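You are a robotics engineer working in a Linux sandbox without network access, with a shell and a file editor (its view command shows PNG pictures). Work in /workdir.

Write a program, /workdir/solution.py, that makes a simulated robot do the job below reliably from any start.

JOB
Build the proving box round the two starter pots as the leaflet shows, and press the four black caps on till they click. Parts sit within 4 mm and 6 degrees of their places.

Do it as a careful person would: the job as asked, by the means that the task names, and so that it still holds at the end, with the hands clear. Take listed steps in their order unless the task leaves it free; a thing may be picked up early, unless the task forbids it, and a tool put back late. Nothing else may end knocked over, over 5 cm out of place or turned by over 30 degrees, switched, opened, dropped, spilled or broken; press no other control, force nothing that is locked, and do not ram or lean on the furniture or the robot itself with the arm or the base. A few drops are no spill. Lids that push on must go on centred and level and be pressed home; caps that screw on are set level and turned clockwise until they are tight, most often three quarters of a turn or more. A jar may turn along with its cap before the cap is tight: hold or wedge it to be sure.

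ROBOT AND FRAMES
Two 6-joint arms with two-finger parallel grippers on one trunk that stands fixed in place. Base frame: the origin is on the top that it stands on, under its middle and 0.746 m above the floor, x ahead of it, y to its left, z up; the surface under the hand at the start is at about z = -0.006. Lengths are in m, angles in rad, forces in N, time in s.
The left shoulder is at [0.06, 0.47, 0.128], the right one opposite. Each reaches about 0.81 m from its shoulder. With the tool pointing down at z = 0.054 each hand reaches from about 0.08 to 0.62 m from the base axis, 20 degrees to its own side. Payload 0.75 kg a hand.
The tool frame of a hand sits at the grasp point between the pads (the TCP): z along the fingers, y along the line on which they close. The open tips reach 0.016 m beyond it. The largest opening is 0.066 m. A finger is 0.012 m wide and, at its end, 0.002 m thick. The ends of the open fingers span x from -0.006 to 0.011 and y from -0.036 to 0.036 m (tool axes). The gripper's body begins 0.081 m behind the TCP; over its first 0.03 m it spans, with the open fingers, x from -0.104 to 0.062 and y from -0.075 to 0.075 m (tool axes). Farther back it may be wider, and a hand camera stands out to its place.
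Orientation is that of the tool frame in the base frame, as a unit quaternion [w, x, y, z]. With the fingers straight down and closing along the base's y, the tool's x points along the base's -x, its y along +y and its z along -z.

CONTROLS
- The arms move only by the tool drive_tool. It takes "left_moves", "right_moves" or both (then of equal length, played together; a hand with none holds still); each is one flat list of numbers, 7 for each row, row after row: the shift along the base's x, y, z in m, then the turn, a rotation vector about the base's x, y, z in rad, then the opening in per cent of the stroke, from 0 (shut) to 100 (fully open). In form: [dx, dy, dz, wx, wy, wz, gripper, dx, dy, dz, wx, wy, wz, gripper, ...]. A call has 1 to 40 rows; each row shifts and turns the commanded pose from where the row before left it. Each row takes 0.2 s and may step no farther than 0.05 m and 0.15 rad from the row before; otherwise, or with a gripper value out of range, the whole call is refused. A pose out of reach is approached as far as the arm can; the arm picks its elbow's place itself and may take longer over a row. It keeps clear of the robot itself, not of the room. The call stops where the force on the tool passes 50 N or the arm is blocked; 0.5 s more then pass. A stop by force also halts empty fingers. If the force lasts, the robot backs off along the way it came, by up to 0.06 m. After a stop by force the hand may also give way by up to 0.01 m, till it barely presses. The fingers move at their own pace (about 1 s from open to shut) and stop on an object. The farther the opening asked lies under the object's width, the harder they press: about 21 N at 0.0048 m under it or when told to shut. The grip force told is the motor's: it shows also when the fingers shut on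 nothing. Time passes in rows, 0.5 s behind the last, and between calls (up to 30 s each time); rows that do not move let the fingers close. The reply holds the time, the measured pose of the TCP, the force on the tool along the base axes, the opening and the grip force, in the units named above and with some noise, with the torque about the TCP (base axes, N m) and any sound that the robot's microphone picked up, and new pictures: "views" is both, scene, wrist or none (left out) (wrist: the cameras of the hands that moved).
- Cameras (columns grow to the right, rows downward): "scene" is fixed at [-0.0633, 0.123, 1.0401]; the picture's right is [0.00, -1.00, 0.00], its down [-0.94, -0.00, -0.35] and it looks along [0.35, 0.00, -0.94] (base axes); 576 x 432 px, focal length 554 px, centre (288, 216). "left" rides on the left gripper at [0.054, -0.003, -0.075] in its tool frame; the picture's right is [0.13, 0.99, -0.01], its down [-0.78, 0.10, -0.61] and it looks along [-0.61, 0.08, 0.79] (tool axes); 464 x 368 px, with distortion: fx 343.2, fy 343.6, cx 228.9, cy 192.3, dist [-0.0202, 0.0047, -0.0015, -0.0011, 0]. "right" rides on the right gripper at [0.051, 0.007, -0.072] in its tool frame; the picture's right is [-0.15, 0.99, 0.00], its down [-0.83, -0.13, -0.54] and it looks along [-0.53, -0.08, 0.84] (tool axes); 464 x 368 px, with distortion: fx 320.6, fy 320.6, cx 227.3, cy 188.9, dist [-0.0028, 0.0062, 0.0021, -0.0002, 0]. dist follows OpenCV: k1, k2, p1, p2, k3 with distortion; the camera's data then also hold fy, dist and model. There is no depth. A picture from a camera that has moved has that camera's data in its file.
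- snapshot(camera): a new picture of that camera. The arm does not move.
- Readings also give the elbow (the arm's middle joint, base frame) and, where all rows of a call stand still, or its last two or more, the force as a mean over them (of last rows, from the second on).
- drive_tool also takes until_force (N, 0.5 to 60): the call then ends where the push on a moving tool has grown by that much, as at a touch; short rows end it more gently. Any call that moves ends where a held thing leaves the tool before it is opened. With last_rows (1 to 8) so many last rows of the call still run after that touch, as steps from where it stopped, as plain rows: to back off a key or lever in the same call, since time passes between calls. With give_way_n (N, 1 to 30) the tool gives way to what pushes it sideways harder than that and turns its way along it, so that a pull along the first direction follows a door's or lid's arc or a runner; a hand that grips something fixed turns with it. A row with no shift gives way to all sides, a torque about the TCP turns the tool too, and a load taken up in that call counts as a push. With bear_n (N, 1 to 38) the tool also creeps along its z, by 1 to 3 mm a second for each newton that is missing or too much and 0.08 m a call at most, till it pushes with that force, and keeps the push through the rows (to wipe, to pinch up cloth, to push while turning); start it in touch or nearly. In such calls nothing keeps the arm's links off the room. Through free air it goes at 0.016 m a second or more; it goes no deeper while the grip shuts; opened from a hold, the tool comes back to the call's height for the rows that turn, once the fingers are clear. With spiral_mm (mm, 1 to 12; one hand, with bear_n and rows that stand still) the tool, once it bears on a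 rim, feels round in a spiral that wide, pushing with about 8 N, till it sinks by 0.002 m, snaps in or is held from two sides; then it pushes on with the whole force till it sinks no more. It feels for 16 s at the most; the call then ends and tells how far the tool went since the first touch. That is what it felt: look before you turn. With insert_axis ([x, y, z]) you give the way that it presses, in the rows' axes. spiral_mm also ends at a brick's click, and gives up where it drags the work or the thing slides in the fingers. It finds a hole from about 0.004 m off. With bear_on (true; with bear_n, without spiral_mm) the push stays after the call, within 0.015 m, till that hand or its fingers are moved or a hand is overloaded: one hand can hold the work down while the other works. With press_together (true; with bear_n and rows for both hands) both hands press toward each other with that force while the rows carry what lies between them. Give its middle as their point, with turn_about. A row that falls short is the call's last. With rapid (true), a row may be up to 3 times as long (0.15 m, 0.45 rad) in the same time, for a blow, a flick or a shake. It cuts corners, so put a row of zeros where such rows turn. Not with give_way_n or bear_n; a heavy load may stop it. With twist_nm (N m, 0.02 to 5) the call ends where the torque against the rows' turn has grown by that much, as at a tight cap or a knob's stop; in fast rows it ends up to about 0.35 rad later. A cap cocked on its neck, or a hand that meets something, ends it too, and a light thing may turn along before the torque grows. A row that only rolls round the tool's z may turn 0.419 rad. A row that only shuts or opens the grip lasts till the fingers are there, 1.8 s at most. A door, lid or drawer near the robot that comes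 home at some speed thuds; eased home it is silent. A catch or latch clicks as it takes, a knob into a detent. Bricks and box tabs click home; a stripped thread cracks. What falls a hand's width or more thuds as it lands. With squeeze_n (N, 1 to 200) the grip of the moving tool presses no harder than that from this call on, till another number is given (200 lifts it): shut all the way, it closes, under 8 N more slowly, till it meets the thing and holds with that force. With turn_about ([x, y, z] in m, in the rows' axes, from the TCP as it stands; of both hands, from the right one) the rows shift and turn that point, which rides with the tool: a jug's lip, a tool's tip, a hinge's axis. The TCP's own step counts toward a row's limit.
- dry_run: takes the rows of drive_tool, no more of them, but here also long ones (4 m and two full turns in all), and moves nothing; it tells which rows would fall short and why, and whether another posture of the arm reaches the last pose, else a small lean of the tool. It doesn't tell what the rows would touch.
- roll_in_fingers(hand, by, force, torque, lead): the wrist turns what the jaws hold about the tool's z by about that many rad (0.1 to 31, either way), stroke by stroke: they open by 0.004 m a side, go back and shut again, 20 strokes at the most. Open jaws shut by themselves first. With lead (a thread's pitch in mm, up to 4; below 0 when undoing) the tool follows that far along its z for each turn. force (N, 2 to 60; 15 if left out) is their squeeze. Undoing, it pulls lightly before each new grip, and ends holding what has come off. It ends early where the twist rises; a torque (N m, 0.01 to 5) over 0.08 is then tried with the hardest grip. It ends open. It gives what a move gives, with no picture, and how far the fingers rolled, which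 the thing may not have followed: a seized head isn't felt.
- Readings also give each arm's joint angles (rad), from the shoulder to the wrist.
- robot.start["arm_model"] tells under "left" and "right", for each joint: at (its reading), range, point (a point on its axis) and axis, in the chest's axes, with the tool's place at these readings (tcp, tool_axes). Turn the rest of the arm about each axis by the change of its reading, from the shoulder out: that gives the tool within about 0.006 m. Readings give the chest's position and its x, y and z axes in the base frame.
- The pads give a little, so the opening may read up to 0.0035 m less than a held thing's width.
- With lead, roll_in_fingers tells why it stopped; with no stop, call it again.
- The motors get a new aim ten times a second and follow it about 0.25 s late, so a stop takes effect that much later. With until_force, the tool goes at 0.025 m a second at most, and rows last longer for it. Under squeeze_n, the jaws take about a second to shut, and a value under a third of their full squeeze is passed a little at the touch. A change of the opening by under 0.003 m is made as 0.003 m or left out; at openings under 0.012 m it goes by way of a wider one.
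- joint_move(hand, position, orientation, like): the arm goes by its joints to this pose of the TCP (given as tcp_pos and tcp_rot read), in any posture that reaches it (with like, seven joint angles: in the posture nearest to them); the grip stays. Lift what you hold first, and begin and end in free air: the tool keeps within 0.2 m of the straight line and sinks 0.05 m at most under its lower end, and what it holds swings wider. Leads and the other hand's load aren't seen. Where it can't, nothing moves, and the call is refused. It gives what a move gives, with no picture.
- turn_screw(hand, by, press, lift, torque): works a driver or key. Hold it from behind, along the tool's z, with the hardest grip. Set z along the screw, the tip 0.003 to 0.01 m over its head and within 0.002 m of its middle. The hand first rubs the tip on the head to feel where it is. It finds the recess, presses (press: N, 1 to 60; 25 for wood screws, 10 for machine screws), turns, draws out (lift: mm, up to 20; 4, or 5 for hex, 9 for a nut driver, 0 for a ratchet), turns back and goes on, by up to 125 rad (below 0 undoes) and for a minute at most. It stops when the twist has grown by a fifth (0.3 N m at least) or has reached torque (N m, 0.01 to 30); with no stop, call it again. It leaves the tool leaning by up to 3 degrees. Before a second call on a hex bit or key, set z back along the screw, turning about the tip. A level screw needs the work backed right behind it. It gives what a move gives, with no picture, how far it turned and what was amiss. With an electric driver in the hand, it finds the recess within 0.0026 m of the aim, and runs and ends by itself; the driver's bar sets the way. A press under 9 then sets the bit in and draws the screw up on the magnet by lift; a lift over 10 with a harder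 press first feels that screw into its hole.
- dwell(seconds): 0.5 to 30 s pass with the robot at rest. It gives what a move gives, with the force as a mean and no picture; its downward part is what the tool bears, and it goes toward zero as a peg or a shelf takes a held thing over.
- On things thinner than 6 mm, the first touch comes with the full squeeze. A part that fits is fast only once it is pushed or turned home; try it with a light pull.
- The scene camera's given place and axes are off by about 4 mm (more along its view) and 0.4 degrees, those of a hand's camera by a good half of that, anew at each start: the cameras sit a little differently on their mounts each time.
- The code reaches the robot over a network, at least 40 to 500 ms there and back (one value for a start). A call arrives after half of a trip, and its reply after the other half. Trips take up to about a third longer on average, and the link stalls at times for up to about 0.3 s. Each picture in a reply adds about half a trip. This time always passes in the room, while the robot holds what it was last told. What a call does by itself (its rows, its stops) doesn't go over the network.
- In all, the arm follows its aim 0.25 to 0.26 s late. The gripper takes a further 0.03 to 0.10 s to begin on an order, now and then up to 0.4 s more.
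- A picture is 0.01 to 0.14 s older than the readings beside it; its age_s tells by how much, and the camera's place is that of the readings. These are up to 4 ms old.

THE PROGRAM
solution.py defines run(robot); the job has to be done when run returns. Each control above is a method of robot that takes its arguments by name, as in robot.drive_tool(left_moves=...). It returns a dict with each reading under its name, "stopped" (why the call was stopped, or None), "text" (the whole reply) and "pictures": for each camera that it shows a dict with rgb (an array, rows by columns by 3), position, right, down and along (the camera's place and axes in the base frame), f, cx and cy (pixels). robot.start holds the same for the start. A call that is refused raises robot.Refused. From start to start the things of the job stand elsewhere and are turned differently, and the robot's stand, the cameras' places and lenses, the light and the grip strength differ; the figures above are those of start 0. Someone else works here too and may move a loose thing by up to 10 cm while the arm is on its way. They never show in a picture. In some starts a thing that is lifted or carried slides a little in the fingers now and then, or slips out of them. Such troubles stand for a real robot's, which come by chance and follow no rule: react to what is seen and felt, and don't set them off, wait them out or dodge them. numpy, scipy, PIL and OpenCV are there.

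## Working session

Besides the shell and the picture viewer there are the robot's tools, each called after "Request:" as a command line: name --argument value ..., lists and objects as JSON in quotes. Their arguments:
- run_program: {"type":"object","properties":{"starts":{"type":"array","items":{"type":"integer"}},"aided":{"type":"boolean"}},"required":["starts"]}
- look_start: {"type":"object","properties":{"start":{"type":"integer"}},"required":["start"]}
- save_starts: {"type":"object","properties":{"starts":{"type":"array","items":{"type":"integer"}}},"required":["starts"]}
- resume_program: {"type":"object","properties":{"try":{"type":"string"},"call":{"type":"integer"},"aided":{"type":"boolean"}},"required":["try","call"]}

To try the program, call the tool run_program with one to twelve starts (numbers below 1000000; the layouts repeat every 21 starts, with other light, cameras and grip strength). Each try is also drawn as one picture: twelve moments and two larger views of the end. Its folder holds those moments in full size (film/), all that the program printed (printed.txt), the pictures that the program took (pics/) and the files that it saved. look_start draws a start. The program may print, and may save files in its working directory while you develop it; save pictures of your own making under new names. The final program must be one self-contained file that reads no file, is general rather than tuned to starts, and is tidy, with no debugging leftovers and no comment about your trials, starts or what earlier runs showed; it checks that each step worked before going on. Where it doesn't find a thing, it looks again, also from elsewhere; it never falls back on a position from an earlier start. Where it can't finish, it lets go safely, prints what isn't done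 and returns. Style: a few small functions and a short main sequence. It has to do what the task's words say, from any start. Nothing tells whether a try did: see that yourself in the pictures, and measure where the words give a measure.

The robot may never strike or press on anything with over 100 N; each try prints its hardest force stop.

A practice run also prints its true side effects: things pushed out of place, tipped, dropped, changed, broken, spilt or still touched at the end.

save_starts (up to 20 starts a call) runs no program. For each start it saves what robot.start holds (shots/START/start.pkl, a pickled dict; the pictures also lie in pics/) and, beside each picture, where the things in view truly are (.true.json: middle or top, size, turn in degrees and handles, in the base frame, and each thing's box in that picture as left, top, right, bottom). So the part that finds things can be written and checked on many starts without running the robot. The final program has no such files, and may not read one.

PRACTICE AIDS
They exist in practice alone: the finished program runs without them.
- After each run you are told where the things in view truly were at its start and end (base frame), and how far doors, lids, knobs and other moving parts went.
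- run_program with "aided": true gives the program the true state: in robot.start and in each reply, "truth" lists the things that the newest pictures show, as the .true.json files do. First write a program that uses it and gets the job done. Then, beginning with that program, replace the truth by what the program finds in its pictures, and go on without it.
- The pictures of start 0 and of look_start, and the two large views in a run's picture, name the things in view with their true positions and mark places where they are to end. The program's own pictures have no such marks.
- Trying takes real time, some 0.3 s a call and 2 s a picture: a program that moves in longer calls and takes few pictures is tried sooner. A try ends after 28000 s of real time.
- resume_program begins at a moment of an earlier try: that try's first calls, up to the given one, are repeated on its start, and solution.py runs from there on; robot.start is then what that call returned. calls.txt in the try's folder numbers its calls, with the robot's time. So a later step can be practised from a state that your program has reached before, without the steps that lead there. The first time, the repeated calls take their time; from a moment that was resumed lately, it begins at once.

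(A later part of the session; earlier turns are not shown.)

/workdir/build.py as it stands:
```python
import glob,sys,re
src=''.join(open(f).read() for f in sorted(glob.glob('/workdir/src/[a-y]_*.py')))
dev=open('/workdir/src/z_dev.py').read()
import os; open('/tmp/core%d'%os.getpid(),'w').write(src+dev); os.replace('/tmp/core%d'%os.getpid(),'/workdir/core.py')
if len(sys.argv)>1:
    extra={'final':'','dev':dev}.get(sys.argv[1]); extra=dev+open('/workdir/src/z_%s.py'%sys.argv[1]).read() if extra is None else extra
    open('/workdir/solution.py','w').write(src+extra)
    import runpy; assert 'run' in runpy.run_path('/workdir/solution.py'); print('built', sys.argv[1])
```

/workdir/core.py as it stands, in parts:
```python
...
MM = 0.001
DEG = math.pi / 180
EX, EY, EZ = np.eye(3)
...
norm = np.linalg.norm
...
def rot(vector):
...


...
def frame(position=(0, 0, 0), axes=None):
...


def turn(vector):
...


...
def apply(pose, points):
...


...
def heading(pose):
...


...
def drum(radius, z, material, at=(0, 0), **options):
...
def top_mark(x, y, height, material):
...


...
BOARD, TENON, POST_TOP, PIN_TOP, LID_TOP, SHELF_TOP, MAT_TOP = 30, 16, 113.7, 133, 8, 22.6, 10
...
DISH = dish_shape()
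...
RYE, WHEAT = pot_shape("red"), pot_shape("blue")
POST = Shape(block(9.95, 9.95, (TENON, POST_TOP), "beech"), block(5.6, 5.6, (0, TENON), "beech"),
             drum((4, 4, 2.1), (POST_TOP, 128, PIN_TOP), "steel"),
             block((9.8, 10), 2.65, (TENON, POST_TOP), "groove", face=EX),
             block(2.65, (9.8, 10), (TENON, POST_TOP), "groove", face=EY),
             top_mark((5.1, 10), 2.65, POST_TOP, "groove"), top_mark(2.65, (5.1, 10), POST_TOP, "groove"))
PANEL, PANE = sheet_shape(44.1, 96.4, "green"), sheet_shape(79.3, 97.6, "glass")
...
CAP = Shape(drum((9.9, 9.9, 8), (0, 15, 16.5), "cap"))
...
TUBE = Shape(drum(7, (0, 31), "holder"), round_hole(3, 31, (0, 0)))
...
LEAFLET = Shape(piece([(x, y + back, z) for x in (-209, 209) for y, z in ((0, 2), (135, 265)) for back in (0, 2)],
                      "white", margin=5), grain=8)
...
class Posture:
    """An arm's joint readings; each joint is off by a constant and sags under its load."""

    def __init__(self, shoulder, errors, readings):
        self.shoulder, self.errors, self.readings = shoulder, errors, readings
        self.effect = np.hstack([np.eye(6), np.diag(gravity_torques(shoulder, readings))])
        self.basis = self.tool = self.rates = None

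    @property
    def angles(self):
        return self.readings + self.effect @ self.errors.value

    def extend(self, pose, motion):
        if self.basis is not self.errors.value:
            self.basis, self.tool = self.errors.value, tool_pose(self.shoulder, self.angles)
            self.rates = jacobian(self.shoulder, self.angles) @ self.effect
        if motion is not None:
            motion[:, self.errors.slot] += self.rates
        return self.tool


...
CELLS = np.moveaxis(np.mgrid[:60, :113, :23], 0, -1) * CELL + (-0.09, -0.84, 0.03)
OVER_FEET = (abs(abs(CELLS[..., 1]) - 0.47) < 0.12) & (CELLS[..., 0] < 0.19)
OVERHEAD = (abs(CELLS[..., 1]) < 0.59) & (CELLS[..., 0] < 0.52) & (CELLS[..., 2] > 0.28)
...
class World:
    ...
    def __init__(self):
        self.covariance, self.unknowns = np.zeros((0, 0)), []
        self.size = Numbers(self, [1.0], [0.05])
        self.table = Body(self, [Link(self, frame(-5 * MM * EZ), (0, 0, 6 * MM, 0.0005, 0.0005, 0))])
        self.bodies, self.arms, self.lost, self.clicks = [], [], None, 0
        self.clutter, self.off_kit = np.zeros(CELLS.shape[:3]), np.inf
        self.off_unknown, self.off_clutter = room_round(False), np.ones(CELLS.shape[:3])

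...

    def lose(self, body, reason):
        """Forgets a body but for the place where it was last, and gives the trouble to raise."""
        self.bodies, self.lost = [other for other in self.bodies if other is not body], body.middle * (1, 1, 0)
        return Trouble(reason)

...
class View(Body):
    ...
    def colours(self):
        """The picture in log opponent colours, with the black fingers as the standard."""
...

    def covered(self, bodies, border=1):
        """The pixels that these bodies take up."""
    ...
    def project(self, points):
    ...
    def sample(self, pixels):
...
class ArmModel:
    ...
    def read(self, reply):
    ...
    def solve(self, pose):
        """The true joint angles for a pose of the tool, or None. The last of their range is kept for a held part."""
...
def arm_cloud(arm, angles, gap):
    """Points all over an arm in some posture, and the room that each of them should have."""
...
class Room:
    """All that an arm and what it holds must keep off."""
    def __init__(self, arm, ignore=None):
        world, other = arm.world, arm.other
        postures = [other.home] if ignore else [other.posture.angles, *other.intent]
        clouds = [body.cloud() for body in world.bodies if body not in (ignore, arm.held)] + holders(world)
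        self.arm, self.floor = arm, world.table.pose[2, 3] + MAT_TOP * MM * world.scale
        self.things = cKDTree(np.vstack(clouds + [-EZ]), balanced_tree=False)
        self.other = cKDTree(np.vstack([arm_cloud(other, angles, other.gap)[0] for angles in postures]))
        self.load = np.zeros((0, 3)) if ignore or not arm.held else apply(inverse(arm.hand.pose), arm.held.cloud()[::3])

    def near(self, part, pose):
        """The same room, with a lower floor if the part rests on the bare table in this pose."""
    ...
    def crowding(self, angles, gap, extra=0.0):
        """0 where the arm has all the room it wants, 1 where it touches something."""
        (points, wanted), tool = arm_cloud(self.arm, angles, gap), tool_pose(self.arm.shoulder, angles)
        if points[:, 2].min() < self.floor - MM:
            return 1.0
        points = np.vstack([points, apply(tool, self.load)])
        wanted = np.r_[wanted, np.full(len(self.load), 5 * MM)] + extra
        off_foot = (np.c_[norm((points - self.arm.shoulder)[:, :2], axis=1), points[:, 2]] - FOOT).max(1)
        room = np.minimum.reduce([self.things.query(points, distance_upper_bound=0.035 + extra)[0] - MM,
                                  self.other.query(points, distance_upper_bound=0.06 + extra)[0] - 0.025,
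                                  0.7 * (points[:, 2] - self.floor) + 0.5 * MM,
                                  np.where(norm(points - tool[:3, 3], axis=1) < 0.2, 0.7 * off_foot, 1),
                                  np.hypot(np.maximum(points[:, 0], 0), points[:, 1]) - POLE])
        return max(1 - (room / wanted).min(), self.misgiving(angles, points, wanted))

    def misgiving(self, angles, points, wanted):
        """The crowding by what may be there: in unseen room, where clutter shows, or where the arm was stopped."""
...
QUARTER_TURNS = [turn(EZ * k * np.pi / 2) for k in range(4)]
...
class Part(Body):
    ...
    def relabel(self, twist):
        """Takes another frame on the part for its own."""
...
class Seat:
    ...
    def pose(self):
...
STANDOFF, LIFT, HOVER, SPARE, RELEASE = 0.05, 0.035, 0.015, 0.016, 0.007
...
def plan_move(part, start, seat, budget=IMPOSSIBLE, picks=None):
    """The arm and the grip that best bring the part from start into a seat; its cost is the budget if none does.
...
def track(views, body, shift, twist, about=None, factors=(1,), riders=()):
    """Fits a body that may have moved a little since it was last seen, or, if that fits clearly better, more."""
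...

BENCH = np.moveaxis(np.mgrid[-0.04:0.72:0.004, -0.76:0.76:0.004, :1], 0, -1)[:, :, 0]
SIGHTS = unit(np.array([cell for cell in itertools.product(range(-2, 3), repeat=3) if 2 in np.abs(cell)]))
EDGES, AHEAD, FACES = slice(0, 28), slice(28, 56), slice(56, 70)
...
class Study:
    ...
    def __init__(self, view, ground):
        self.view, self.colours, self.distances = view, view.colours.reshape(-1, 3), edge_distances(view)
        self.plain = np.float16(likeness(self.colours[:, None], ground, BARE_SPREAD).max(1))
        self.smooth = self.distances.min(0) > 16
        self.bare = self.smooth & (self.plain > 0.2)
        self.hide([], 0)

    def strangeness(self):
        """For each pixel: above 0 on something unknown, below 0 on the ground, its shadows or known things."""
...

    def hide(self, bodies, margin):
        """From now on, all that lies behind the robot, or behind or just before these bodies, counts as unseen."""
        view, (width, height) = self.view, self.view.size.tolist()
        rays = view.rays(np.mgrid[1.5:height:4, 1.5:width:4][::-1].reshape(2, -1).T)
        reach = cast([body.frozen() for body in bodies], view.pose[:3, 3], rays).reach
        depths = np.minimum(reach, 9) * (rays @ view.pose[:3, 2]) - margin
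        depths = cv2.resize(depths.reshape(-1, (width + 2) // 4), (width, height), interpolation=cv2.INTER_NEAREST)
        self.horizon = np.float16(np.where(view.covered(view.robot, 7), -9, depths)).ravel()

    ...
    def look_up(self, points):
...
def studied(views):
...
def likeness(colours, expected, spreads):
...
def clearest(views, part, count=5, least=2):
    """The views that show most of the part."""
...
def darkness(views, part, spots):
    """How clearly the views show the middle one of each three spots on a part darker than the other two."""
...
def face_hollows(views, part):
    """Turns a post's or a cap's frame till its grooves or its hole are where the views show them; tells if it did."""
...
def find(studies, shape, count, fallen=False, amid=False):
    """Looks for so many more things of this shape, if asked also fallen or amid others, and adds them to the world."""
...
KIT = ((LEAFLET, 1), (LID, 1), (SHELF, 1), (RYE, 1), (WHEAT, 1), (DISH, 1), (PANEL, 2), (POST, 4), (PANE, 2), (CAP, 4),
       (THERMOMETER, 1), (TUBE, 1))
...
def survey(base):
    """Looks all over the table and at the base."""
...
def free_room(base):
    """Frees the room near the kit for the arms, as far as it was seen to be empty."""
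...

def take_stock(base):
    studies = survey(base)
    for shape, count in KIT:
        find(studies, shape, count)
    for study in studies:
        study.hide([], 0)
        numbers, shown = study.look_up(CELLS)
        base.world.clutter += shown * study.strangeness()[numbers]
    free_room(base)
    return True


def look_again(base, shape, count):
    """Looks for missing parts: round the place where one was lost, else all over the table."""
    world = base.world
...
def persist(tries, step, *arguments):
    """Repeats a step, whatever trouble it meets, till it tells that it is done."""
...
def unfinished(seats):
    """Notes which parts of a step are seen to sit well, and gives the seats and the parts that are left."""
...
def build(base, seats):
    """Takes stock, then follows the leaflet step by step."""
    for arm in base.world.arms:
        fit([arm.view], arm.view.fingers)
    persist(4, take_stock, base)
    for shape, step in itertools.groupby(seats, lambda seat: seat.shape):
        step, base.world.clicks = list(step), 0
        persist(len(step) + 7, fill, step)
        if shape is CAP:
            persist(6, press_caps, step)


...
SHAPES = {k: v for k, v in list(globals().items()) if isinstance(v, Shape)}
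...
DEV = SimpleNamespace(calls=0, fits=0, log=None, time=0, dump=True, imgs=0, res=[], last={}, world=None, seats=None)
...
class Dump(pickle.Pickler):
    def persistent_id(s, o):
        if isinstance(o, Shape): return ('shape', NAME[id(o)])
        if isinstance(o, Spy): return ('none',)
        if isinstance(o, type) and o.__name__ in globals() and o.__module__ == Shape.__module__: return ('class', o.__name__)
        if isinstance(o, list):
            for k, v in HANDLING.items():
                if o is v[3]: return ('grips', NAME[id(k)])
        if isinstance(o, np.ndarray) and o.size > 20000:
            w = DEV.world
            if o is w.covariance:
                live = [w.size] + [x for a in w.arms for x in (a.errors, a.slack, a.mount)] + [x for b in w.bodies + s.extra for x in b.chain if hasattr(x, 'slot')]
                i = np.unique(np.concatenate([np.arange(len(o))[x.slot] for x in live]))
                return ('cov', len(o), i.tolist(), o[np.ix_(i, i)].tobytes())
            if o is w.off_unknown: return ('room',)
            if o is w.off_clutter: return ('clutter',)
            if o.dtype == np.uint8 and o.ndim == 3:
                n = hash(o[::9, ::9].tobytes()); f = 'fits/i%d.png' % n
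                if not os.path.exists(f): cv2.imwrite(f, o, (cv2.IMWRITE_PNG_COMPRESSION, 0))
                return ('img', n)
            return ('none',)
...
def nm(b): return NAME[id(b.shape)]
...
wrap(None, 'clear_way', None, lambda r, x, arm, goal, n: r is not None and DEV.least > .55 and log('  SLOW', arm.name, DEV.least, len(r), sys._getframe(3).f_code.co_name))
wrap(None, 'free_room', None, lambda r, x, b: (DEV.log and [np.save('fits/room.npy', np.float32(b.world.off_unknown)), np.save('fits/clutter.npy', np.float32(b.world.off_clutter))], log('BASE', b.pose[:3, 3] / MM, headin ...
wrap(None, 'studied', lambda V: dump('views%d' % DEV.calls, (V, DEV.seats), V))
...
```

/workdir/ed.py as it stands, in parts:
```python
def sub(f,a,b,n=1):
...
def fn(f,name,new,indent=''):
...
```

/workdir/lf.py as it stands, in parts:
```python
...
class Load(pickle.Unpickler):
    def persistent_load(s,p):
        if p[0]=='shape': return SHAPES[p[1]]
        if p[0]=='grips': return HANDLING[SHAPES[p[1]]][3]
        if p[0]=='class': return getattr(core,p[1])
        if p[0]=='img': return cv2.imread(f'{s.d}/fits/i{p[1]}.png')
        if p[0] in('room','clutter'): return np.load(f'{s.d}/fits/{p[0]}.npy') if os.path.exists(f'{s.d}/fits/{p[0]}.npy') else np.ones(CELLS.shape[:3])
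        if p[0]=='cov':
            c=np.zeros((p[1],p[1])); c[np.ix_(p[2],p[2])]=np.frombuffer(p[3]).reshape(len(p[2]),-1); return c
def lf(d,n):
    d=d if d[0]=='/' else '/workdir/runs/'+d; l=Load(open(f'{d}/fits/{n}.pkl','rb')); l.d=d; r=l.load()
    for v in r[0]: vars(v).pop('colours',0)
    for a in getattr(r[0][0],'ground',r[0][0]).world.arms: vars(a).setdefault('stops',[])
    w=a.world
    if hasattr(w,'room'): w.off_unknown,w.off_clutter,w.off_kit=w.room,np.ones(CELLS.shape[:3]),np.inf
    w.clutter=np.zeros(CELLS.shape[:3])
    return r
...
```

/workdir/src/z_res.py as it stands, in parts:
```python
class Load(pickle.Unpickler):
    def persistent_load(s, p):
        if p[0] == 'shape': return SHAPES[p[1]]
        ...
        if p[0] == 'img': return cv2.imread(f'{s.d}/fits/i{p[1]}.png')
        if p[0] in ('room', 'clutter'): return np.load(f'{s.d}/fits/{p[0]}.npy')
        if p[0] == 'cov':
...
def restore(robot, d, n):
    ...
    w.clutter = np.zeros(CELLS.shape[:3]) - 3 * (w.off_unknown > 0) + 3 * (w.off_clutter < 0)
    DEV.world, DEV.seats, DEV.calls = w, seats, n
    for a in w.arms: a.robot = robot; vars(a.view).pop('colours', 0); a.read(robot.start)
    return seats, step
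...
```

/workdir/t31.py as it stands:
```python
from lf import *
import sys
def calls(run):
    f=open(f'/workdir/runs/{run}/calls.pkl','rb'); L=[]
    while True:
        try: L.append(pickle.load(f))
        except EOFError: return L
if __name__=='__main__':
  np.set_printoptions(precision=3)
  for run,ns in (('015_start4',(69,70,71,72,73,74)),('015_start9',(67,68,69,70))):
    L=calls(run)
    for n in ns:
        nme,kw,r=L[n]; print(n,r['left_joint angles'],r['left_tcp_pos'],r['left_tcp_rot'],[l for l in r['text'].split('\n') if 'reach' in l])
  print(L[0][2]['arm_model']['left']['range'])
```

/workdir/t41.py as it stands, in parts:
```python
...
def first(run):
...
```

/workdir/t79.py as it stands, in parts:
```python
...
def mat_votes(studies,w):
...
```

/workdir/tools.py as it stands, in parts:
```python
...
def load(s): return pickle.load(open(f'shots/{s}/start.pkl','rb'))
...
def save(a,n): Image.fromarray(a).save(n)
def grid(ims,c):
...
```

View /tmp/o.png

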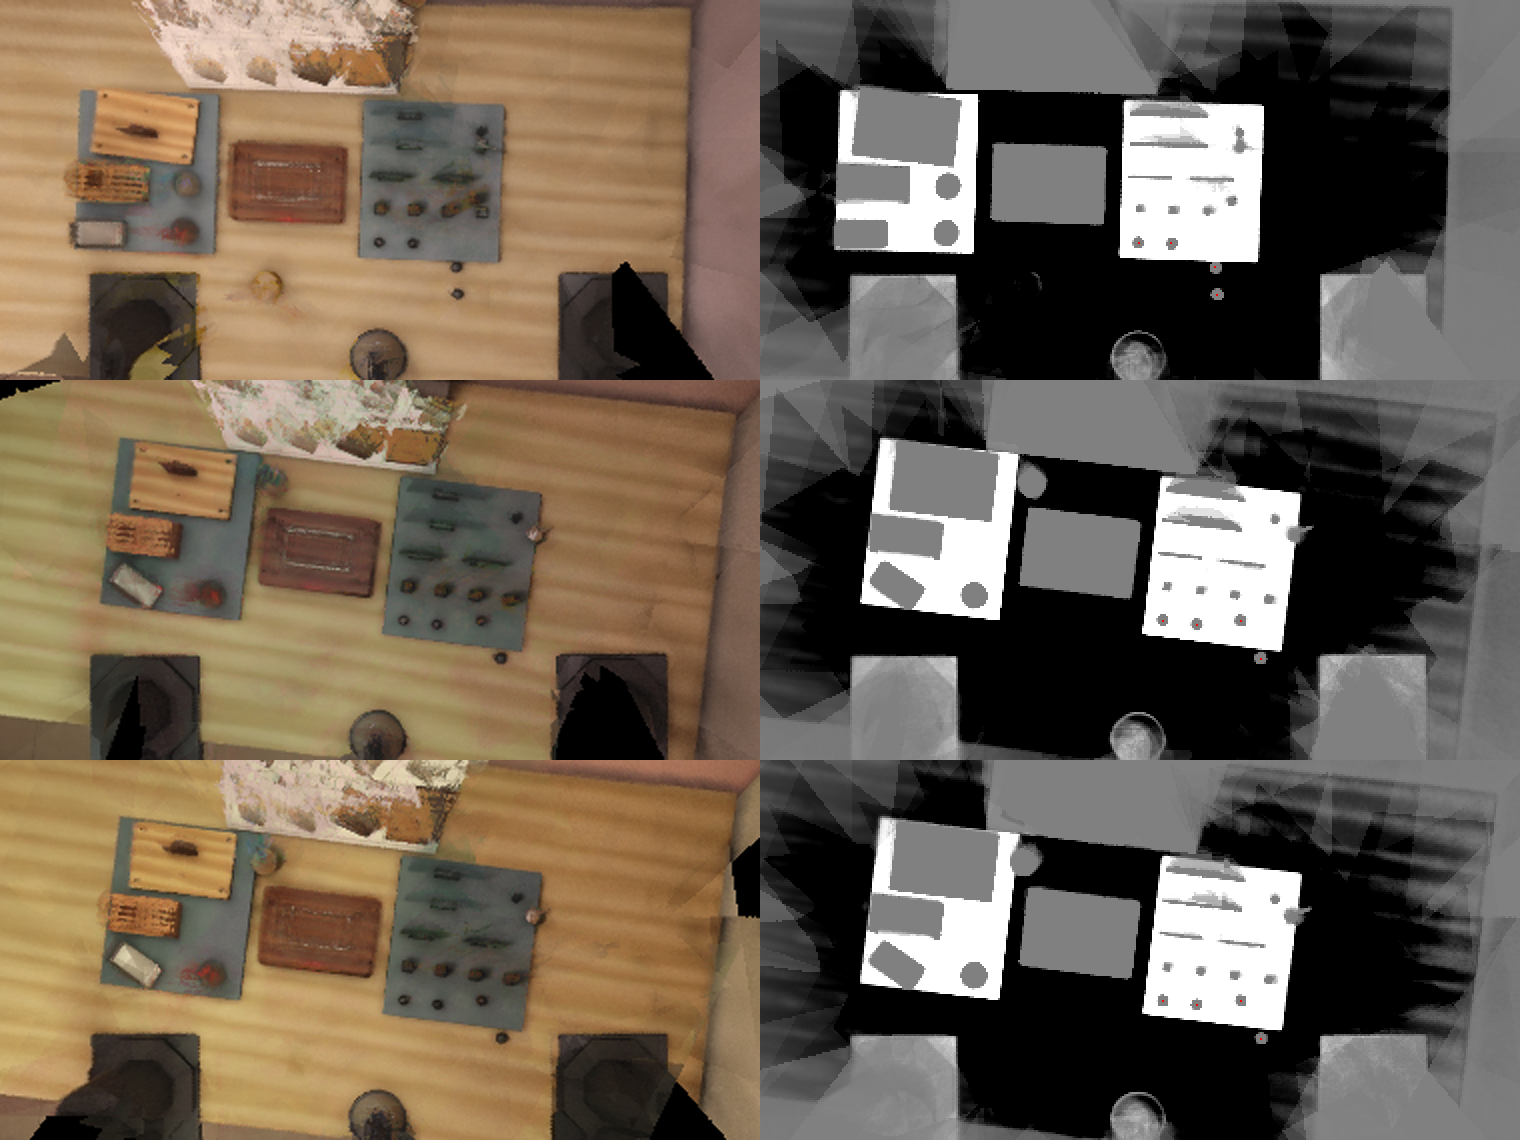

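```bash
cd /workdir && cat > e1.py <<'E'
from ed import *
sub('c_world', '''OVER_FEET = (abs(abs''', '''TILE = 0.004
BENCH = np.moveaxis(np.mgrid[-0.04:0.72:TILE, -0.76:0.76:TILE, :1], 0, -1)[:, :, 0]
OVER_FEET = (abs(abs''')
sub('k_find', '''BENCH = np.moveaxis(np.mgrid[-0.04:0.72:0.004, -0.76:0.76:0.004, :1], 0, -1)[:, :, 0]
''', '')
sub('c_world', '''        self.clutter, self.off_kit = np.zeros(CELLS.shape[:3]), np.inf
''', '''        self.clutter, self.off_kit, self.off_mats = np.zeros(CELLS.shape[:3]), np.inf, np.ones(BENCH.shape[:2])
''')
sub('c_world', '''    def lose(self, body, reason):''', '''    @property
    def mat_top(self):
        return self.table.pose[2, 3] + MAT_TOP * MM * self.scale

    def lose(self, body, reason):''')
sub('f_plan', '''arm, world.table.pose[2, 3] + MAT_TOP * MM * world.scale''', '''arm, world.mat_top''')
sub('f_plan', '''        return max(1 - (room / wanted).min(), self.misgiving(angles, points, wanted))
''', '''        return max(1 - (room / wanted).min(), self.by_mats(points), self.misgiving(angles, points, wanted))

    def by_mats(self, points):
        """The crowding by the mats' edges, for fingers that reach down to the bare table."""
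        world = self.arm.world
        if self.floor > world.mat_top - 4 * MM:
            return 0.0
        beside = map_coordinates(world.off_mats, (points - BENCH[0, 0]).T[:2] / TILE, order=1, mode="nearest")
        return 0.75 - 80 * max(np.maximum(beside, 2 * (points[:, 2] - world.mat_top)).min(), 0)
''')
sub('k_find', '''        self.smooth = self.distances.min(0) > 16
''', '''        self.ground, self.smooth = ground, self.distances.min(0) > 16
''')
sub('k_find', '''    def hide(self, bodies, margin):''', '''    def mat_votes(self, spots):
        """For each spot: above 0 if a mat shows there, below 0 if the bare table does."""
        view, (numbers, shown) = self.view, self.look_up(spots)
        alike = likeness(self.colours[numbers, None], self.ground, np.float32([0.5, 0.04, 0.06]))
        shown &= ~view.covered(view.world.bodies, 3).ravel()[numbers]
        return shown * (alike @ (-1, 1)) * (0.4 / norm(spots - view.pose[:3, 3], axis=-1)) ** 2

    def hide(self, bodies, margin):''')
fn('l_survey', 'take_stock', '''def take_stock(base):
    """Finds the kit, the mats that it lies on, and what else stands about."""
    studies, world = survey(base), base.world
    for shape, count in KIT:
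        find(studies, shape, count)
    for study in studies:
        study.hide([], 0)
        numbers, shown = study.look_up(CELLS)
        world.clutter += shown * study.strangeness()[numbers]
    mats = sum(study.mat_votes(BENCH + world.mat_top * EZ) for study in studies) > 0.4
    world.off_mats = distance_transform_edt(1 - cv2.medianBlur(np.uint8(mats), 3), TILE) - TILE / 2
    free_room(base)
    return True
''', 0)
sub('m_job', 'persist(len(step) + 7, fill, step)', 'persist(3 * len(step) + 6, fill, step)')
sub('z_dev', '''            if o is w.off_clutter: return ('clutter',)
''', '''            if o is w.off_clutter: return ('clutter',)
            if o is w.off_mats: return ('mats',)
''')
sub('z_dev', '''[np.save('fits/room.npy',''', '''[np.save('fits/mats.npy', np.float32(b.world.off_mats)), np.save('fits/room.npy',''')
sub('z_res', "in ('room', 'clutter')", "in ('room', 'clutter', 'mats')")
sub('z_res', "    DEV.world, DEV.seats, DEV.calls = w, seats, n\n", "    DEV.world, DEV.seats, DEV.calls = w, seats, n; w.off_mats = np.load(f'{l.d}/fits/mats.npy')\n")
E
cat ed.py; python3 e1.py && sed -i "s/if p\[0\] in('room','clutter')/if p[0] in('room','clutter','mats')/; s/    w.clutter=np.zeros(CELLS.shape\[:3\])/    w.clutter=np.zeros(CELLS.shape[:3]); vars(w).setdefault('off_mats',np.ones(BENCH.shape[:2]))/" lf.py
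cat > t80.py <<'E'
from t41 import *
ims=[]
for r,n in (('032_start89',557),('032_start83',None),('032_start146',None),('032_start62',None)):
    studies,base=first(r); w=base.world
    for s in studies: s.hide([],0)
    mats=sum(s.mat_votes(BENCH+w.mat_top*EZ) for s in studies)>.4
    off=distance_transform_edt(1-cv2.medianBlur(np.uint8(mats),3),TILE)-TILE/2; np.save(f'runs/{r}/fits/mats.npy',off)
    if n is None:
        L=open(f'runs/{r}/dev.txt').read().split('\n'); k=[i for i,l in enumerate(L) if "fingers' way" in l][0]
        l=[l for l in L[:k] if 'PLAN' in l][-1]; print(l); n=int(l[1:].split()[0])
    S,step=lf(r,'fill%d'%n); w=S[0].ground.world; w.off_mats=off
    for part in unfinished(step)[1]:
        for seat in step:
            if not seat.part:
                p=plan_move(part,part.pose,seat)
                if p.cost<12:
                    T=part.pose@p.hold; room=Room(p.arm,part).near(part,part.pose); pts=arm_cloud(p.arm,p.arm.solve(T),p.width+SPARE)[0]
                    print(r,part.pose[:3,3]/MM,seat.name,p.arm.name,'%.2f'%p.cost,'y',T[:3,1],'z',T[:3,2],'mats %.2f'%room.by_mats(pts))
E
time python3 t80.py
```

```text
def sub(f,a,b,n=1):
    p='/workdir/src/'+f+'.py'; s=open(p).read(); assert s.count(a)>=1,(f,a); assert n==0 or s.count(a)==n,(f,a,s.count(a)); open(p,'w').write(s.replace(a,b))
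def fn(f,name,new,indent=''):
    "replace a def/class block"
    import re
    p='/workdir/src/'+f+'.py'; L=open(p).read().split('\n')
    i=[k for k,l in enumerate(L) if re.match(indent+r'(def|class) '+name+r'\b',l)]; assert len(i)==1,(name,i); i=i[0]; j=i+1
    while j<len(L) and (not L[j].strip() or L[j].startswith(indent+' ')): j+=1
    while not L[j-1].strip(): j-=1
    while L[i-1].startswith(indent+'@'): i-=1
    if not new:
        while i and not L[i-1].strip(): i-=1
    open(p,'w').write('\n'.join(L[:i]+(new.strip('\n').split('\n') if new else [])+L[j:]))
032_start89 [ 182.74 -153.78   -9.46] cap 3 right 1.33 y [-0.03  1.   -0.02] z [ 0.61  0.01 -0.79] mats 0.55
032_start89 [ 182.74 -153.78   -9.46] cap 4 left 4.32 y [1.   0.03 0.  ] z [ 0.01 -0.4  -0.92] mats 0.75
032_start89 [230.4  -66.15   1.27] cap 3 right 0.63 y [ 0.1  -0.99 -0.  ] z [-0.6  -0.06 -0.79] mats 0.00
032_start89 [230.4  -66.15   1.27] cap 4 left 0.92 y [0.99 0.1  0.  ] z [ 0.04 -0.38 -0.92] mats 0.00
[635 1415s cpu172] PLAN cap 3 right 0.33 lean 23 [161.3 -243.9 -8.0]Traceback (most recent call last):
  File "/workdir/e1.py", line 38, in <module>
    fn('l_survey', 'take_stock', '''def take_stock(base):
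    ~~^^^^^^^^^^^^^^^^^^^^^^^^^^^^^^^^^^^^^^^^^^^^^^^^^^^
        """Finds the kit, the mats that it lies on, and what else stands about."""
        ^^^^^^^^^^^^^^^^^^^^^^^^^^^^^^^^^^^^^^^^^^^^^^^^^^^^^^^^^^^^^^^^^^^^^^^^^^
    ...<10 lines>...
        return True
        ^^^^^^^^^^^
    ''', 0)
    ^^^^^^^
  File "/workdir/ed.py", line 7, in fn
    i=[k for k,l in enumerate(L) if re.match(indent+r'(def|class) '+name+r'\b',l)]; assert len(i)==1,(name,i); i=i[0]; j=i+1
                                             ~~~~~~^~~~~~~~~~~~~~~~
TypeError: unsupported operand type(s) for +: 'int' and 'str'
Traceback (most recent call last):
  File "/workdir/t80.py", line 11, in <module>
    S,step=lf(r,'fill%d'%n); w=S[0].ground.world; w.off_mats=off
           ~~^^^^^^^^^^^^^^
  File "/workdir/lf.py", line 13, in lf
    d=d if d[0]=='/' else '/workdir/runs/'+d; l=Load(open(f'{d}/fits/{n}.pkl','rb')); l.d=d; r=l.load()
                                                     ~~~~^^^^^^^^^^^^^^^^^^^^^^^^^^
FileNotFoundError: [Errno 2] No such file or directory: '/workdir/runs/032_start83/fits/fill635.pkl'

real	0m16.560s
user	0m15.971s
sys	0m0.412s
```

```bash
cd /workdir && cat > t81.py <<'E'
from t41 import *
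def rect(v,B,k=6):
    g=np.stack(np.meshgrid(np.arange(-22,22,1/k),np.arange(9,-9,-1/k),[61.3]),-1)[:,:,0]
    return v.sample(v.project(apply(B.pose,g*MM*B.scale)))
ims=[]
for r in sys.argv[1:]:
    L=open(f'runs/{r}/dev.txt').read().split('\n')
    for nm_ in ('RYE','WHEAT'):
        ns=[int(l.split('#')[1].split()[0]) for l in L if 'fit#' in l and f' {nm_} ' in l and ' ok ' in l][:2]
        for n in ns:
            V,B,a,kw=lf(r,n); core.track(V,B,*a,**kw)
            ims.append(np.uint8(np.clip(rect(V[0],B),0,255)))
save(grid(ims,4),'/tmp/o.png')
E
python3 t81.py 032_start{83,62,104,146,89,92,95} 028_start{64,66,46}
```

```text
(no output)
```

View /tmp/o.png

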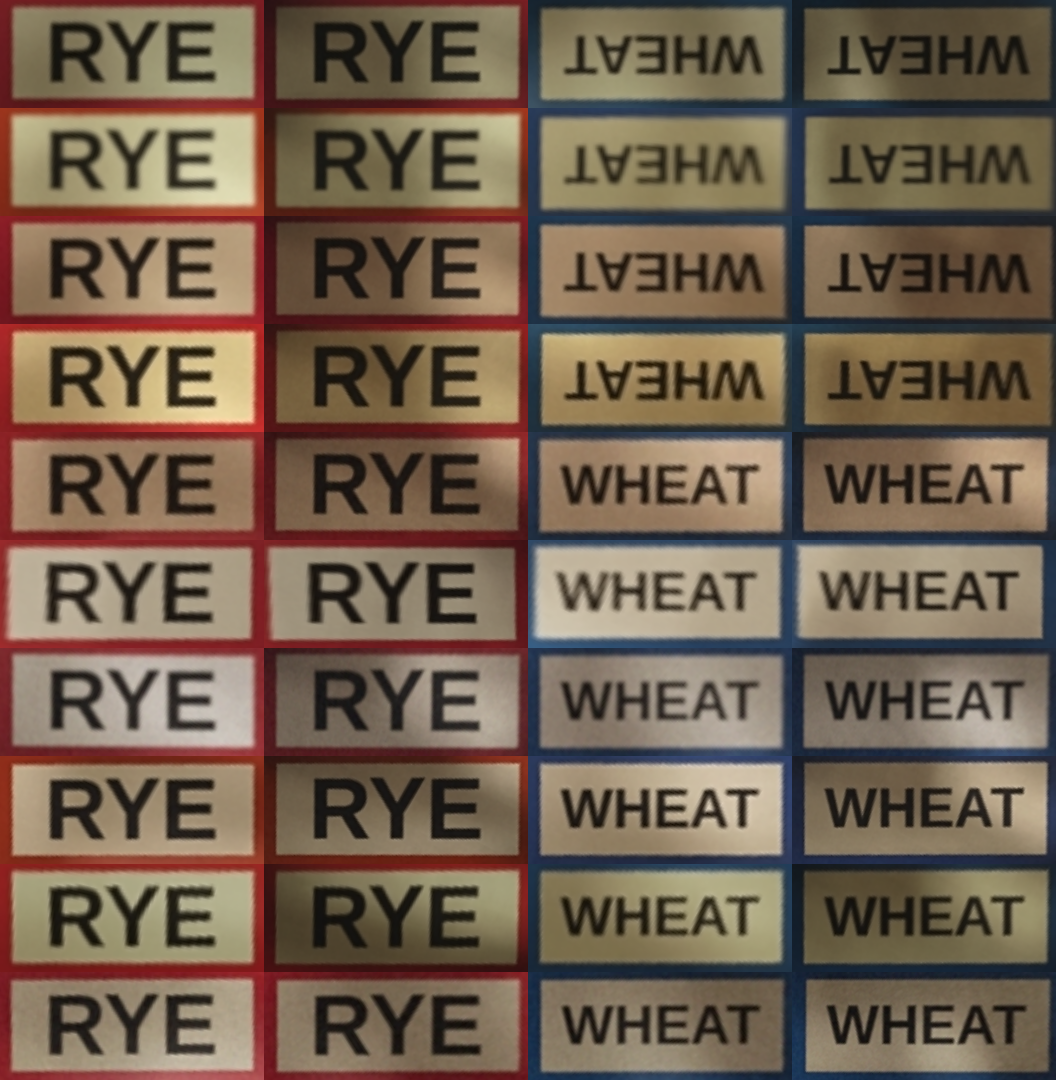

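```bash
cd /workdir && python3 - <<'E'
s=open('e1.py').read()
s='from ed import *\n'+s[s.index("fn('l_survey'"):].replace("''', 0)","''')")
s+='''
fn('k_find', 'face_hollows', """def legibility(views, pot, pose):
    \\"\\"\\"How well the views show the pot's name on its label if the pot has this pose.\\"\\"\\"
    word, size = NAMES[pot.shape]
    letters = cv2.putText(np.zeros((70, 260), np.uint8), word, (10, 56), cv2.FONT_HERSHEY_SIMPLEX, 2, 255, 8)
    x, y, width, height = cv2.boundingRect(letters)
    letters = -cv2.resize(np.float32(letters[y:y + height, x:x + width]), size, interpolation=cv2.INTER_AREA)
    spots = np.dstack(np.meshgrid(np.arange(-19, 19.1, 0.5), np.arange(7, -7.1, -0.5), POT_TOP)) * MM * pot.scale
    labels = [view.sample(view.project(apply(pose, spots))).sum(2) for view in views]
    return sum(max(cv2.matchTemplate(label, letters, cv2.TM_CCOEFF_NORMED).max(), 0.3) ** 2 for label in labels)


def face_right(views, part):
    \\"\\"\\"Turns a part's frame till its grooves, its hole or its label are as the views show them; tells if it did.\\"\\"\\"
    if part.shape is POST:
        rows = [(7.6, POST_TOP)] * 2 + [(10, height) for height in (108, 90, 70, 50)]
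        spots = [(x, y, z) for x, z in rows for y in (-6, 0, 6)]
        spots += [(y, x, z) for x, y, z in spots]
        twists, lead = QUARTER_TURNS, 0.2
        scores = [darkness(views, part, part.pose @ twist, spots) for twist in twists]
    elif part.shape is CAP:
        spots = [rot(EZ * angle) @ (x, 0, 0) for angle in np.arange(6) * np.pi / 6 for x in (-6.5, 0.8, 6.5)]
        twists, lead = [frame(), frame(CAP.high * EZ * part.scale, rot(EX * np.pi))], 0.2 + 2 * (part.pose[2, 2] > 0.5)
        scores = [darkness(views, part, part.pose @ twist, spots) for twist in twists]
    elif part.shape in NAMES:
        twists, lead = QUARTER_TURNS[::2], 0.05
        scores = [legibility(views, part, part.pose @ twist) for twist in twists]
    else:
        return False
    turned = max(scores) > scores[0] + lead
    if turned:
        part.relabel(twists[np.argmax(scores)])
    return turned
""")
sub('k_find', """def darkness(views, part, spots):
    \\"\\"\\"How clearly the views show the middle one of each three spots on a part darker than the other two.\\"\\"\\"
    total = 0.0
""", """def darkness(views, part, pose, spots):
    \\"\\"\\"How clearly the views show the middle one of each three spots (mm) on a part darker than the other two.\\"\\"\\"
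    total, spots = 0.0, apply(pose, np.array(spots) * MM * part.scale)
""")
sub('k_find', 'face_hollows', 'face_right')
sub('k_find', """            if shape in (RYE, WHEAT) and heading(found[-1].pose) > 0:
                found[-1].relabel(turn(EZ * np.pi))
""", """            if shape in NAMES:
                face_right(way.views, found[-1])
""")
sub('k_find', """FAINT = (DISH, POST, PANEL, PANE, TUBE, LEAFLET)
""", """FAINT = (DISH, POST, PANEL, PANE, TUBE, LEAFLET)
NAMES = {RYE: ("RYE", (56, 20)), WHEAT: ("WHEAT", (66, 14))}  # The words on the pots, and their sizes in half mm.
""")
sub('j_handle', 'if part.shape in (POST, CAP) and face_hollows(views, part):', 'if face_right(views, part):')
sub('b_shapes', '(49, 61.3), colour), drum(25, (0, 49), "jar"), top_mark(20.2, 7.8, 61.3,', '(49, POT_TOP), colour), drum(25, (0, 49), "jar"), top_mark(20.2, 7.8, POT_TOP,')
sub('b_shapes', 'SHELF_TOP, MAT_TOP = 30, 16, 113.7, 133, 8, 22.6, 10', 'SHELF_TOP, POT_TOP, MAT_TOP = 30, 16, 113.7, 133, 8, 22.6, 61.3, 10')
'''
open('e2.py','w').write(s)
E
python3 e2.py && sed -i "s/if p\[0\] in('room','clutter')/if p[0] in('room','clutter','mats')/; s/    w.clutter=np.zeros(CELLS.shape\[:3\])/    w.clutter=np.zeros(CELLS.shape[:3]); vars(w).setdefault('off_mats',np.ones(BENCH.shape[:2]))/" lf.py
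cat > t82.py <<'E'
from t41 import *
for r in sys.argv[1:]:
    L=open(f'runs/{r}/dev.txt').read().split('\n'); out=[r]
    studies,base=first(r); w=base.world; views=[s.view for s in studies]
    for nm_ in ('RYE','WHEAT'):
        out.append(nm_)
        for B in w.bodies:
            if B.shape is SHAPES[nm_]:
                V=clearest(views,B); out.append('S %.2f/%.2f'%tuple(legibility(V,B,B.pose@t) for t in QUARTER_TURNS[::2]))
        ns=[int(l.split('#')[1].split()[0]) for l in L if 'fit#' in l and f' {nm_} ' in l and ' ok ' in l][:1]
        for n in ns:
            V,B,a,kw=lf(r,n); core.track(V,B,*a,**kw)
            out.append('C %.2f/%.2f'%tuple(legibility(V,B,B.pose@t) for t in QUARTER_TURNS[::2]))
    print(*out,flush=True)
E
python3 t82.py 032_start{83,62,104,146,89,92,95} 028_start{64,66,46,68,30,32,33,34,35,58}; python3 -c "import cv2; print(cv2.__version__)"
```

```text
032_start83 RYE S 3.59/0.45 C 0.72/0.09 WHEAT S 0.45/1.43 C 0.09/0.63
032_start62 RYE S 2.86/0.45 C 0.69/0.09 WHEAT S 0.45/0.84 C 0.09/0.70
032_start104 RYE S 3.49/0.45 C 0.73/0.09 WHEAT S 0.45/1.66 C 0.09/0.71
032_start146 RYE S 3.52/0.45 C 0.74/0.09 WHEAT S 0.45/1.68 C 0.09/0.71
032_start89 RYE S 3.53/0.53 C 0.75/0.09 WHEAT S 2.89/0.45 C 0.67/0.09
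032_start92 RYE S 3.31/0.45 C 0.72/0.09 WHEAT S 2.02/0.45 C 0.66/0.09
032_start95 RYE S 2.75/0.45 C 0.76/0.09 WHEAT S 2.12/0.45 C 0.65/0.09
028_start64 RYE S 2.87/0.45 C 0.73/0.09 WHEAT S 2.98/0.45 C 0.66/0.09
028_start66 RYE S 3.38/0.45 C 0.72/0.09 WHEAT S 2.16/0.45 C 0.65/0.09
028_start46 RYE S 3.36/0.50 C 0.70/0.09 WHEAT S 2.87/0.45 C 0.62/0.11
028_start68 RYE S 3.40/0.45 C 0.74/0.09 WHEAT S 2.14/0.45 C 0.62/0.09
028_start30 RYE S 3.20/0.45 C 0.73/0.09 WHEAT S 2.41/0.45 C 0.61/0.09
028_start32 RYE S 2.87/0.45 C 0.74/0.09 WHEAT S 1.50/0.45 C 0.65/0.09
028_start33 RYE S 3.26/0.45 C 0.70/0.09 WHEAT S 2.41/0.45 C 0.68/0.10
028_start34 RYE S 2.76/0.45 C 0.74/0.09 WHEAT S 2.12/0.45 C 0.67/0.09
028_start35 RYE S 3.12/0.45 C 0.70/0.09 WHEAT S 1.72/0.45 C 0.59/0.09
028_start58 RYE S 3.00/0.45 C 0.71/0.09 WHEAT S 2.04/0.45 C 0.64/0.09
4.12.0
```

```bash
cd /workdir && python3 build.py dev && (time python3 fake.py 5 2>&1 | tail -5); awk 'length>120' core.py | grep -v "wrap\|log(" | head
```

```text
built dev
5  water dish L0.02 0 | pot shelf L0.01 0 | rye pot L0.00 0 | wheat pot L0.00 0 | post 4 L0.07 8 | post 3 L0.20 23 | post 2 R0.30 23 | post 2 R0.28 23 | post 1 L0.54 30 | post 1 L0.50 30 | post 1 L0.53 30 | post 1 L0.50 30 | post 1 L0.53 30 | post 1 L0.50 30 | post 1 L0.53 30 | post 1 L0.50 30 | post 1 L0.53 30 | post 1 L0.50 30 | post 1 L0.53 30 | post 1 L0.50 30 | post 1 L0.53 30 | post 1 L0.50 30  [289 781s cpu22] END ['post 1', 'left end panel', 'right end panel', 'back pane', 'front pane',
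[233 586s cpu15] TROUBLE it faces another way @ approach<pick<move<fill
[262 652s cpu19] TROUBLE it faces another way @ approach<pick<move<fill
[264 662s cpu19] TROUBLE it faces another way @ approach<pick<move<fill
[266 671s cpu19] TROUBLE it faces another way @ approach<pick<move<fill
def fmt(a): return '[' + ' '.join('%.1f' % x for x in a) + ']' if isinstance(a, np.ndarray) else '%.2f' % a if isinstance(a, float) else str(a)
    if DEV.log: print('[%d %.0fs cpu%.0f]' % (DEV.calls, DEV.time, time.process_time()), *map(fmt, a), file=DEV.log, flush=True)
        DEV.log = open('dev.txt', 'w'); s.f = open('calls.pkl', 'wb'); pickle.dump(('start', {}, robot.start), s.f); os.makedirs('fits', exist_ok=True)
        if isinstance(o, type) and o.__name__ in globals() and o.__module__ == Shape.__module__: return ('class', o.__name__)
                live = [w.size] + [x for a in w.arms for x in (a.errors, a.slack, a.mount)] + [x for b in w.bodies + s.extra for x in b.chain if hasattr(x, 'slot')]
    d = np.array([room.things.query(p)[0] - .0015, room.other.query(p)[0] - .025, .7 * (p[:, 2] - room.floor) + .002]) / wd
    who = NAME.get(id(min([b for b in a.world.bodies if b not in (ignore, a.held)], key=lambda b: norm(b.cloud() - p[i], axis=1).min()).shape)) if k == 0 else ('', 'arm', 'floor')[k]
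real	0m22.231s
user	0m21.788s
sys	0m0.172s
```

```bash
cd /workdir && grep -n "face_hollows" *.py src/*.py res.cfg | grep -v "^core\|^solution\|^e[12]" ; cat fake.py | cut -c1-220
```

```text
fake.py:32:core.fit=ffit; core.take_stock=fstock; core.colour_match=lambda *a:1; core.face_hollows=lambda *a:0; core.studied=lambda v:v
t71.py:8:            V,B,a,kw=lf(f[5:-8],m[1]); core.track(V,B,*a,**kw); S.clear(); t=core.face_hollows(V,B); R.append((m[2],round(max(S[1:])-S[0],1),f[5:-8],m[1]))
"""kinematic fake robot; the stock comes from the real survey logs (cached) or from truth"""
from lf import *
import core,t1
class Fake:
    Refused=RuntimeError
    def __init__(s,n):
        s.start=load(n); s.r=dict(s.start); s.r['stopped']=None; s.q={}; s.aim={}; s.sh={}; s.sg={}; s.rows=0; s.width=0
        for a in('left','right'):
            m=ArmModel(World(),a,s.start); s.q[a]=m.posture.readings; s.sh[a]=m.shoulder; s.sg[a]=m.signs; s.aim[a]=tool_pose(m.shoulder,s.q[a]-.0026*gravity_torques(m.shoulder,s.q[a]))
    def drive_tool(s,**kw):
        for a in('left','right'):
            for row in np.reshape(kw.get(a+'_moves',[]),(-1,7)):
                assert norm(row[:3])<=.05 and norm(row[3:6])<=.15 and 0<=row[6]<=100
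                s.aim[a]=stepped(s.aim[a],row[:6]); q=joint_angles(s.sh[a],s.aim[a]); assert abs(q-s.q[a]).max()<.7,(q,s.q[a]); g=gravity_torques(s.sh[a],q); q=q+.0026*g; P=PLAY+.0008*abs(g); s.q[a]=np.clip(s.q[a],q-P,q+
                s.r[a+'_finger_gap']=row[6]*.00066 or s.width; s.rows+=1; s.r['time']+=.2
            s.r[a+'_joint angles']=np.insert(s.q[a]*s.sg[a],2,0); s.r[a+'_tcp_pos']=tool_pose(s.sh[a],s.q[a])[:3,3]
        s.r['time']+=.7
        return dict(s.r,text='')
def ffit(views,bodies,*a,**k):
    w=bodies[0].world; modes=free_modes(views,bodies); P=np.eye(modes.shape[1]); n=0
    for _,e in expected_edges(views,bodies,modes): P+=e.rates.T*e.precision@e.rates; n+=e.weight.sum()
    good=n>4 and (not a or a[0]<.9)
    if good: w.covariance-=modes@(np.eye(len(P))-np.linalg.inv(P))@modes.T
    r=SimpleNamespace(good=good,support=.9,amount=n,surprise=0); DEV.res.append(r); return r
def fstock(base):
    w=base.world; T=t1.truth(N); s=T[0]['size'][0]/.22; w.size.value=np.array([s]); w.covariance[0,0]=.01**2; z0=T[0]['foot_top_z'][0]
    for t in T:
        if t['name'] not in SH: continue
        sh=SHAPES[SH[t['name']]]; b=base if sh is BASE else Part(w,sh); R=rot(EZ*t['yaw']*DEG)@rot(EY*round(t['tilt']/90)*np.pi/2)
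        b.put(frame(t['centre']-R@(sh.low+sh.high)/2*s+EZ*(-.005-z0),R),w.table); b.loosen((1,1,.5*(sh is not BASE)),(0,0,.5),frame(b.middle)); w.bodies.append(b)
    core.survey(base); w.off_unknown=w.off_unknown*0+1; return True
core.fit=ffit; core.take_stock=fstock; core.colour_match=lambda *a:1; core.face_hollows=lambda *a:0; core.studied=lambda v:v
def flook(base,shape,count):
    if shape is not CAP and shape is not THERMOMETER: raise Trouble('fake')
    for k in range(count): b=Part(base.world,shape); b.put(base.pose@frame((.2+.05*k,-.07,.01+.016*(shape is not CAP)),rot(EY*np.pi/2*(shape is not CAP))),base.world.table); base.world.bodies.append(b)
core.look_again=flook
core.wrap(Arm,'bear',None,lambda r,x,s,*f:setattr(s.world,'clicks',s.world.clicks+1))
core.wrap(None,'pick',lambda p:setattr(F,'width',p.width))
if __name__=='__main__':
    for N in map(int,sys.argv[1:]):
        F=Fake(N); T=t1.truth(N); t1_=t1.truth; t1.truth=lambda n:T; os.makedirs(f'/tmp/f{N}',exist_ok=True); os.chdir(f'/tmp/f{N}'); DEV.calls=0; core.run(F); os.chdir('/workdir'); t1.truth=t1_
        L=open(f'/tmp/f{N}/dev.txt').read().split('\n'); print(N,'|'.join(l.split('PLAN')[1].split('[')[0].replace('lean ','').replace('left ','L').replace('right ','R') for l in L if 'PLAN' in l),L[-2][:95]); print('\n'
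```

```bash
cd /workdir && sed -i 's/face_hollows/face_right/' fake.py t71.py && python3 build.py dev && (time python3 fake.py 5 2>&1 | tail -5); cat > t83.py <<'E'
from t41 import *
r=sys.argv[1]
ns=sorted(int(s.split('views')[1][:-4]) for s in glob.glob(f'runs/{r}/fits/views*'))
V,S=lf(r,'views%d'%ns[1]); base=S[0].ground; w=base.world
core.survey=lambda b: core.studied(V)
core.take_stock(base)
for b in w.bodies: print(nm(b),(b.middle/MM).round(),round(heading(b.pose)/DEG),end=' | ')
print((w.off_mats<0).sum()*16e-6)
E
time python3 t83.py 032_start83; python3 build.py dev
```

```text
built dev
The box is built and its four caps are pressed on.
5  water dish L0.02 0 | pot shelf L0.01 0 | rye pot L0.00 0 | wheat pot L0.00 0 | post 4 L0.07 8 | post 3 L0.20 23 | post 2 R0.30 23 | post 1 L0.54 30 | Lend panel L0.14 15 | Rend panel L0.89 45 | front pane L0.72 30 | back pane L1.25 45 | lid L0.03 0 | cap 1 L0.00 0 | cap 2 L0.02 0 | cap 3 L0.09 8 | cap 4 L0.19 23 | thermometer R1.43 60  [655 1454s cpu50] END []

BASE [371. 119.  10.] -97 | LEAFLET [631.  86. 129.] -97 | LID [513. 388.   8.] 83 | SHELF [402. 463.  26.] 83 | RYE [287. 330.  60.] -97 | WHEAT [510. 214.  51.] 155 | DISH [308. 483.   2.] 56 | PANEL [ 349. -208.   53.] 83 | PANEL [365. -83.  54.] 83 | POST [ 279. -260.   69.] 77 | POST [ 288. -192.   69.] -97 | POST [304. -56.  69.] -97 | POST [ 296. -124.   69.] -7 | PANE [ 425. -126.   53.] 83 | PANE [ 485. -133.   53.] 83 | CAP [237. -48.  14.] 5 | CAP [ 161. -244.    3.] -16 | CAP [ 229. -116.   14.] -1 | CAP [ 236. -204.   14.] -6 | THERMOMETER [ 406. -312.   21.] -63 | TUBE [ 439. -272.   21.] -79 | 0.1424
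built dev
real	0m50.970s
user	0m49.742s
sys	0m0.208s

real	0m55.543s
user	0m54.119s
sys	0m0.261s
```

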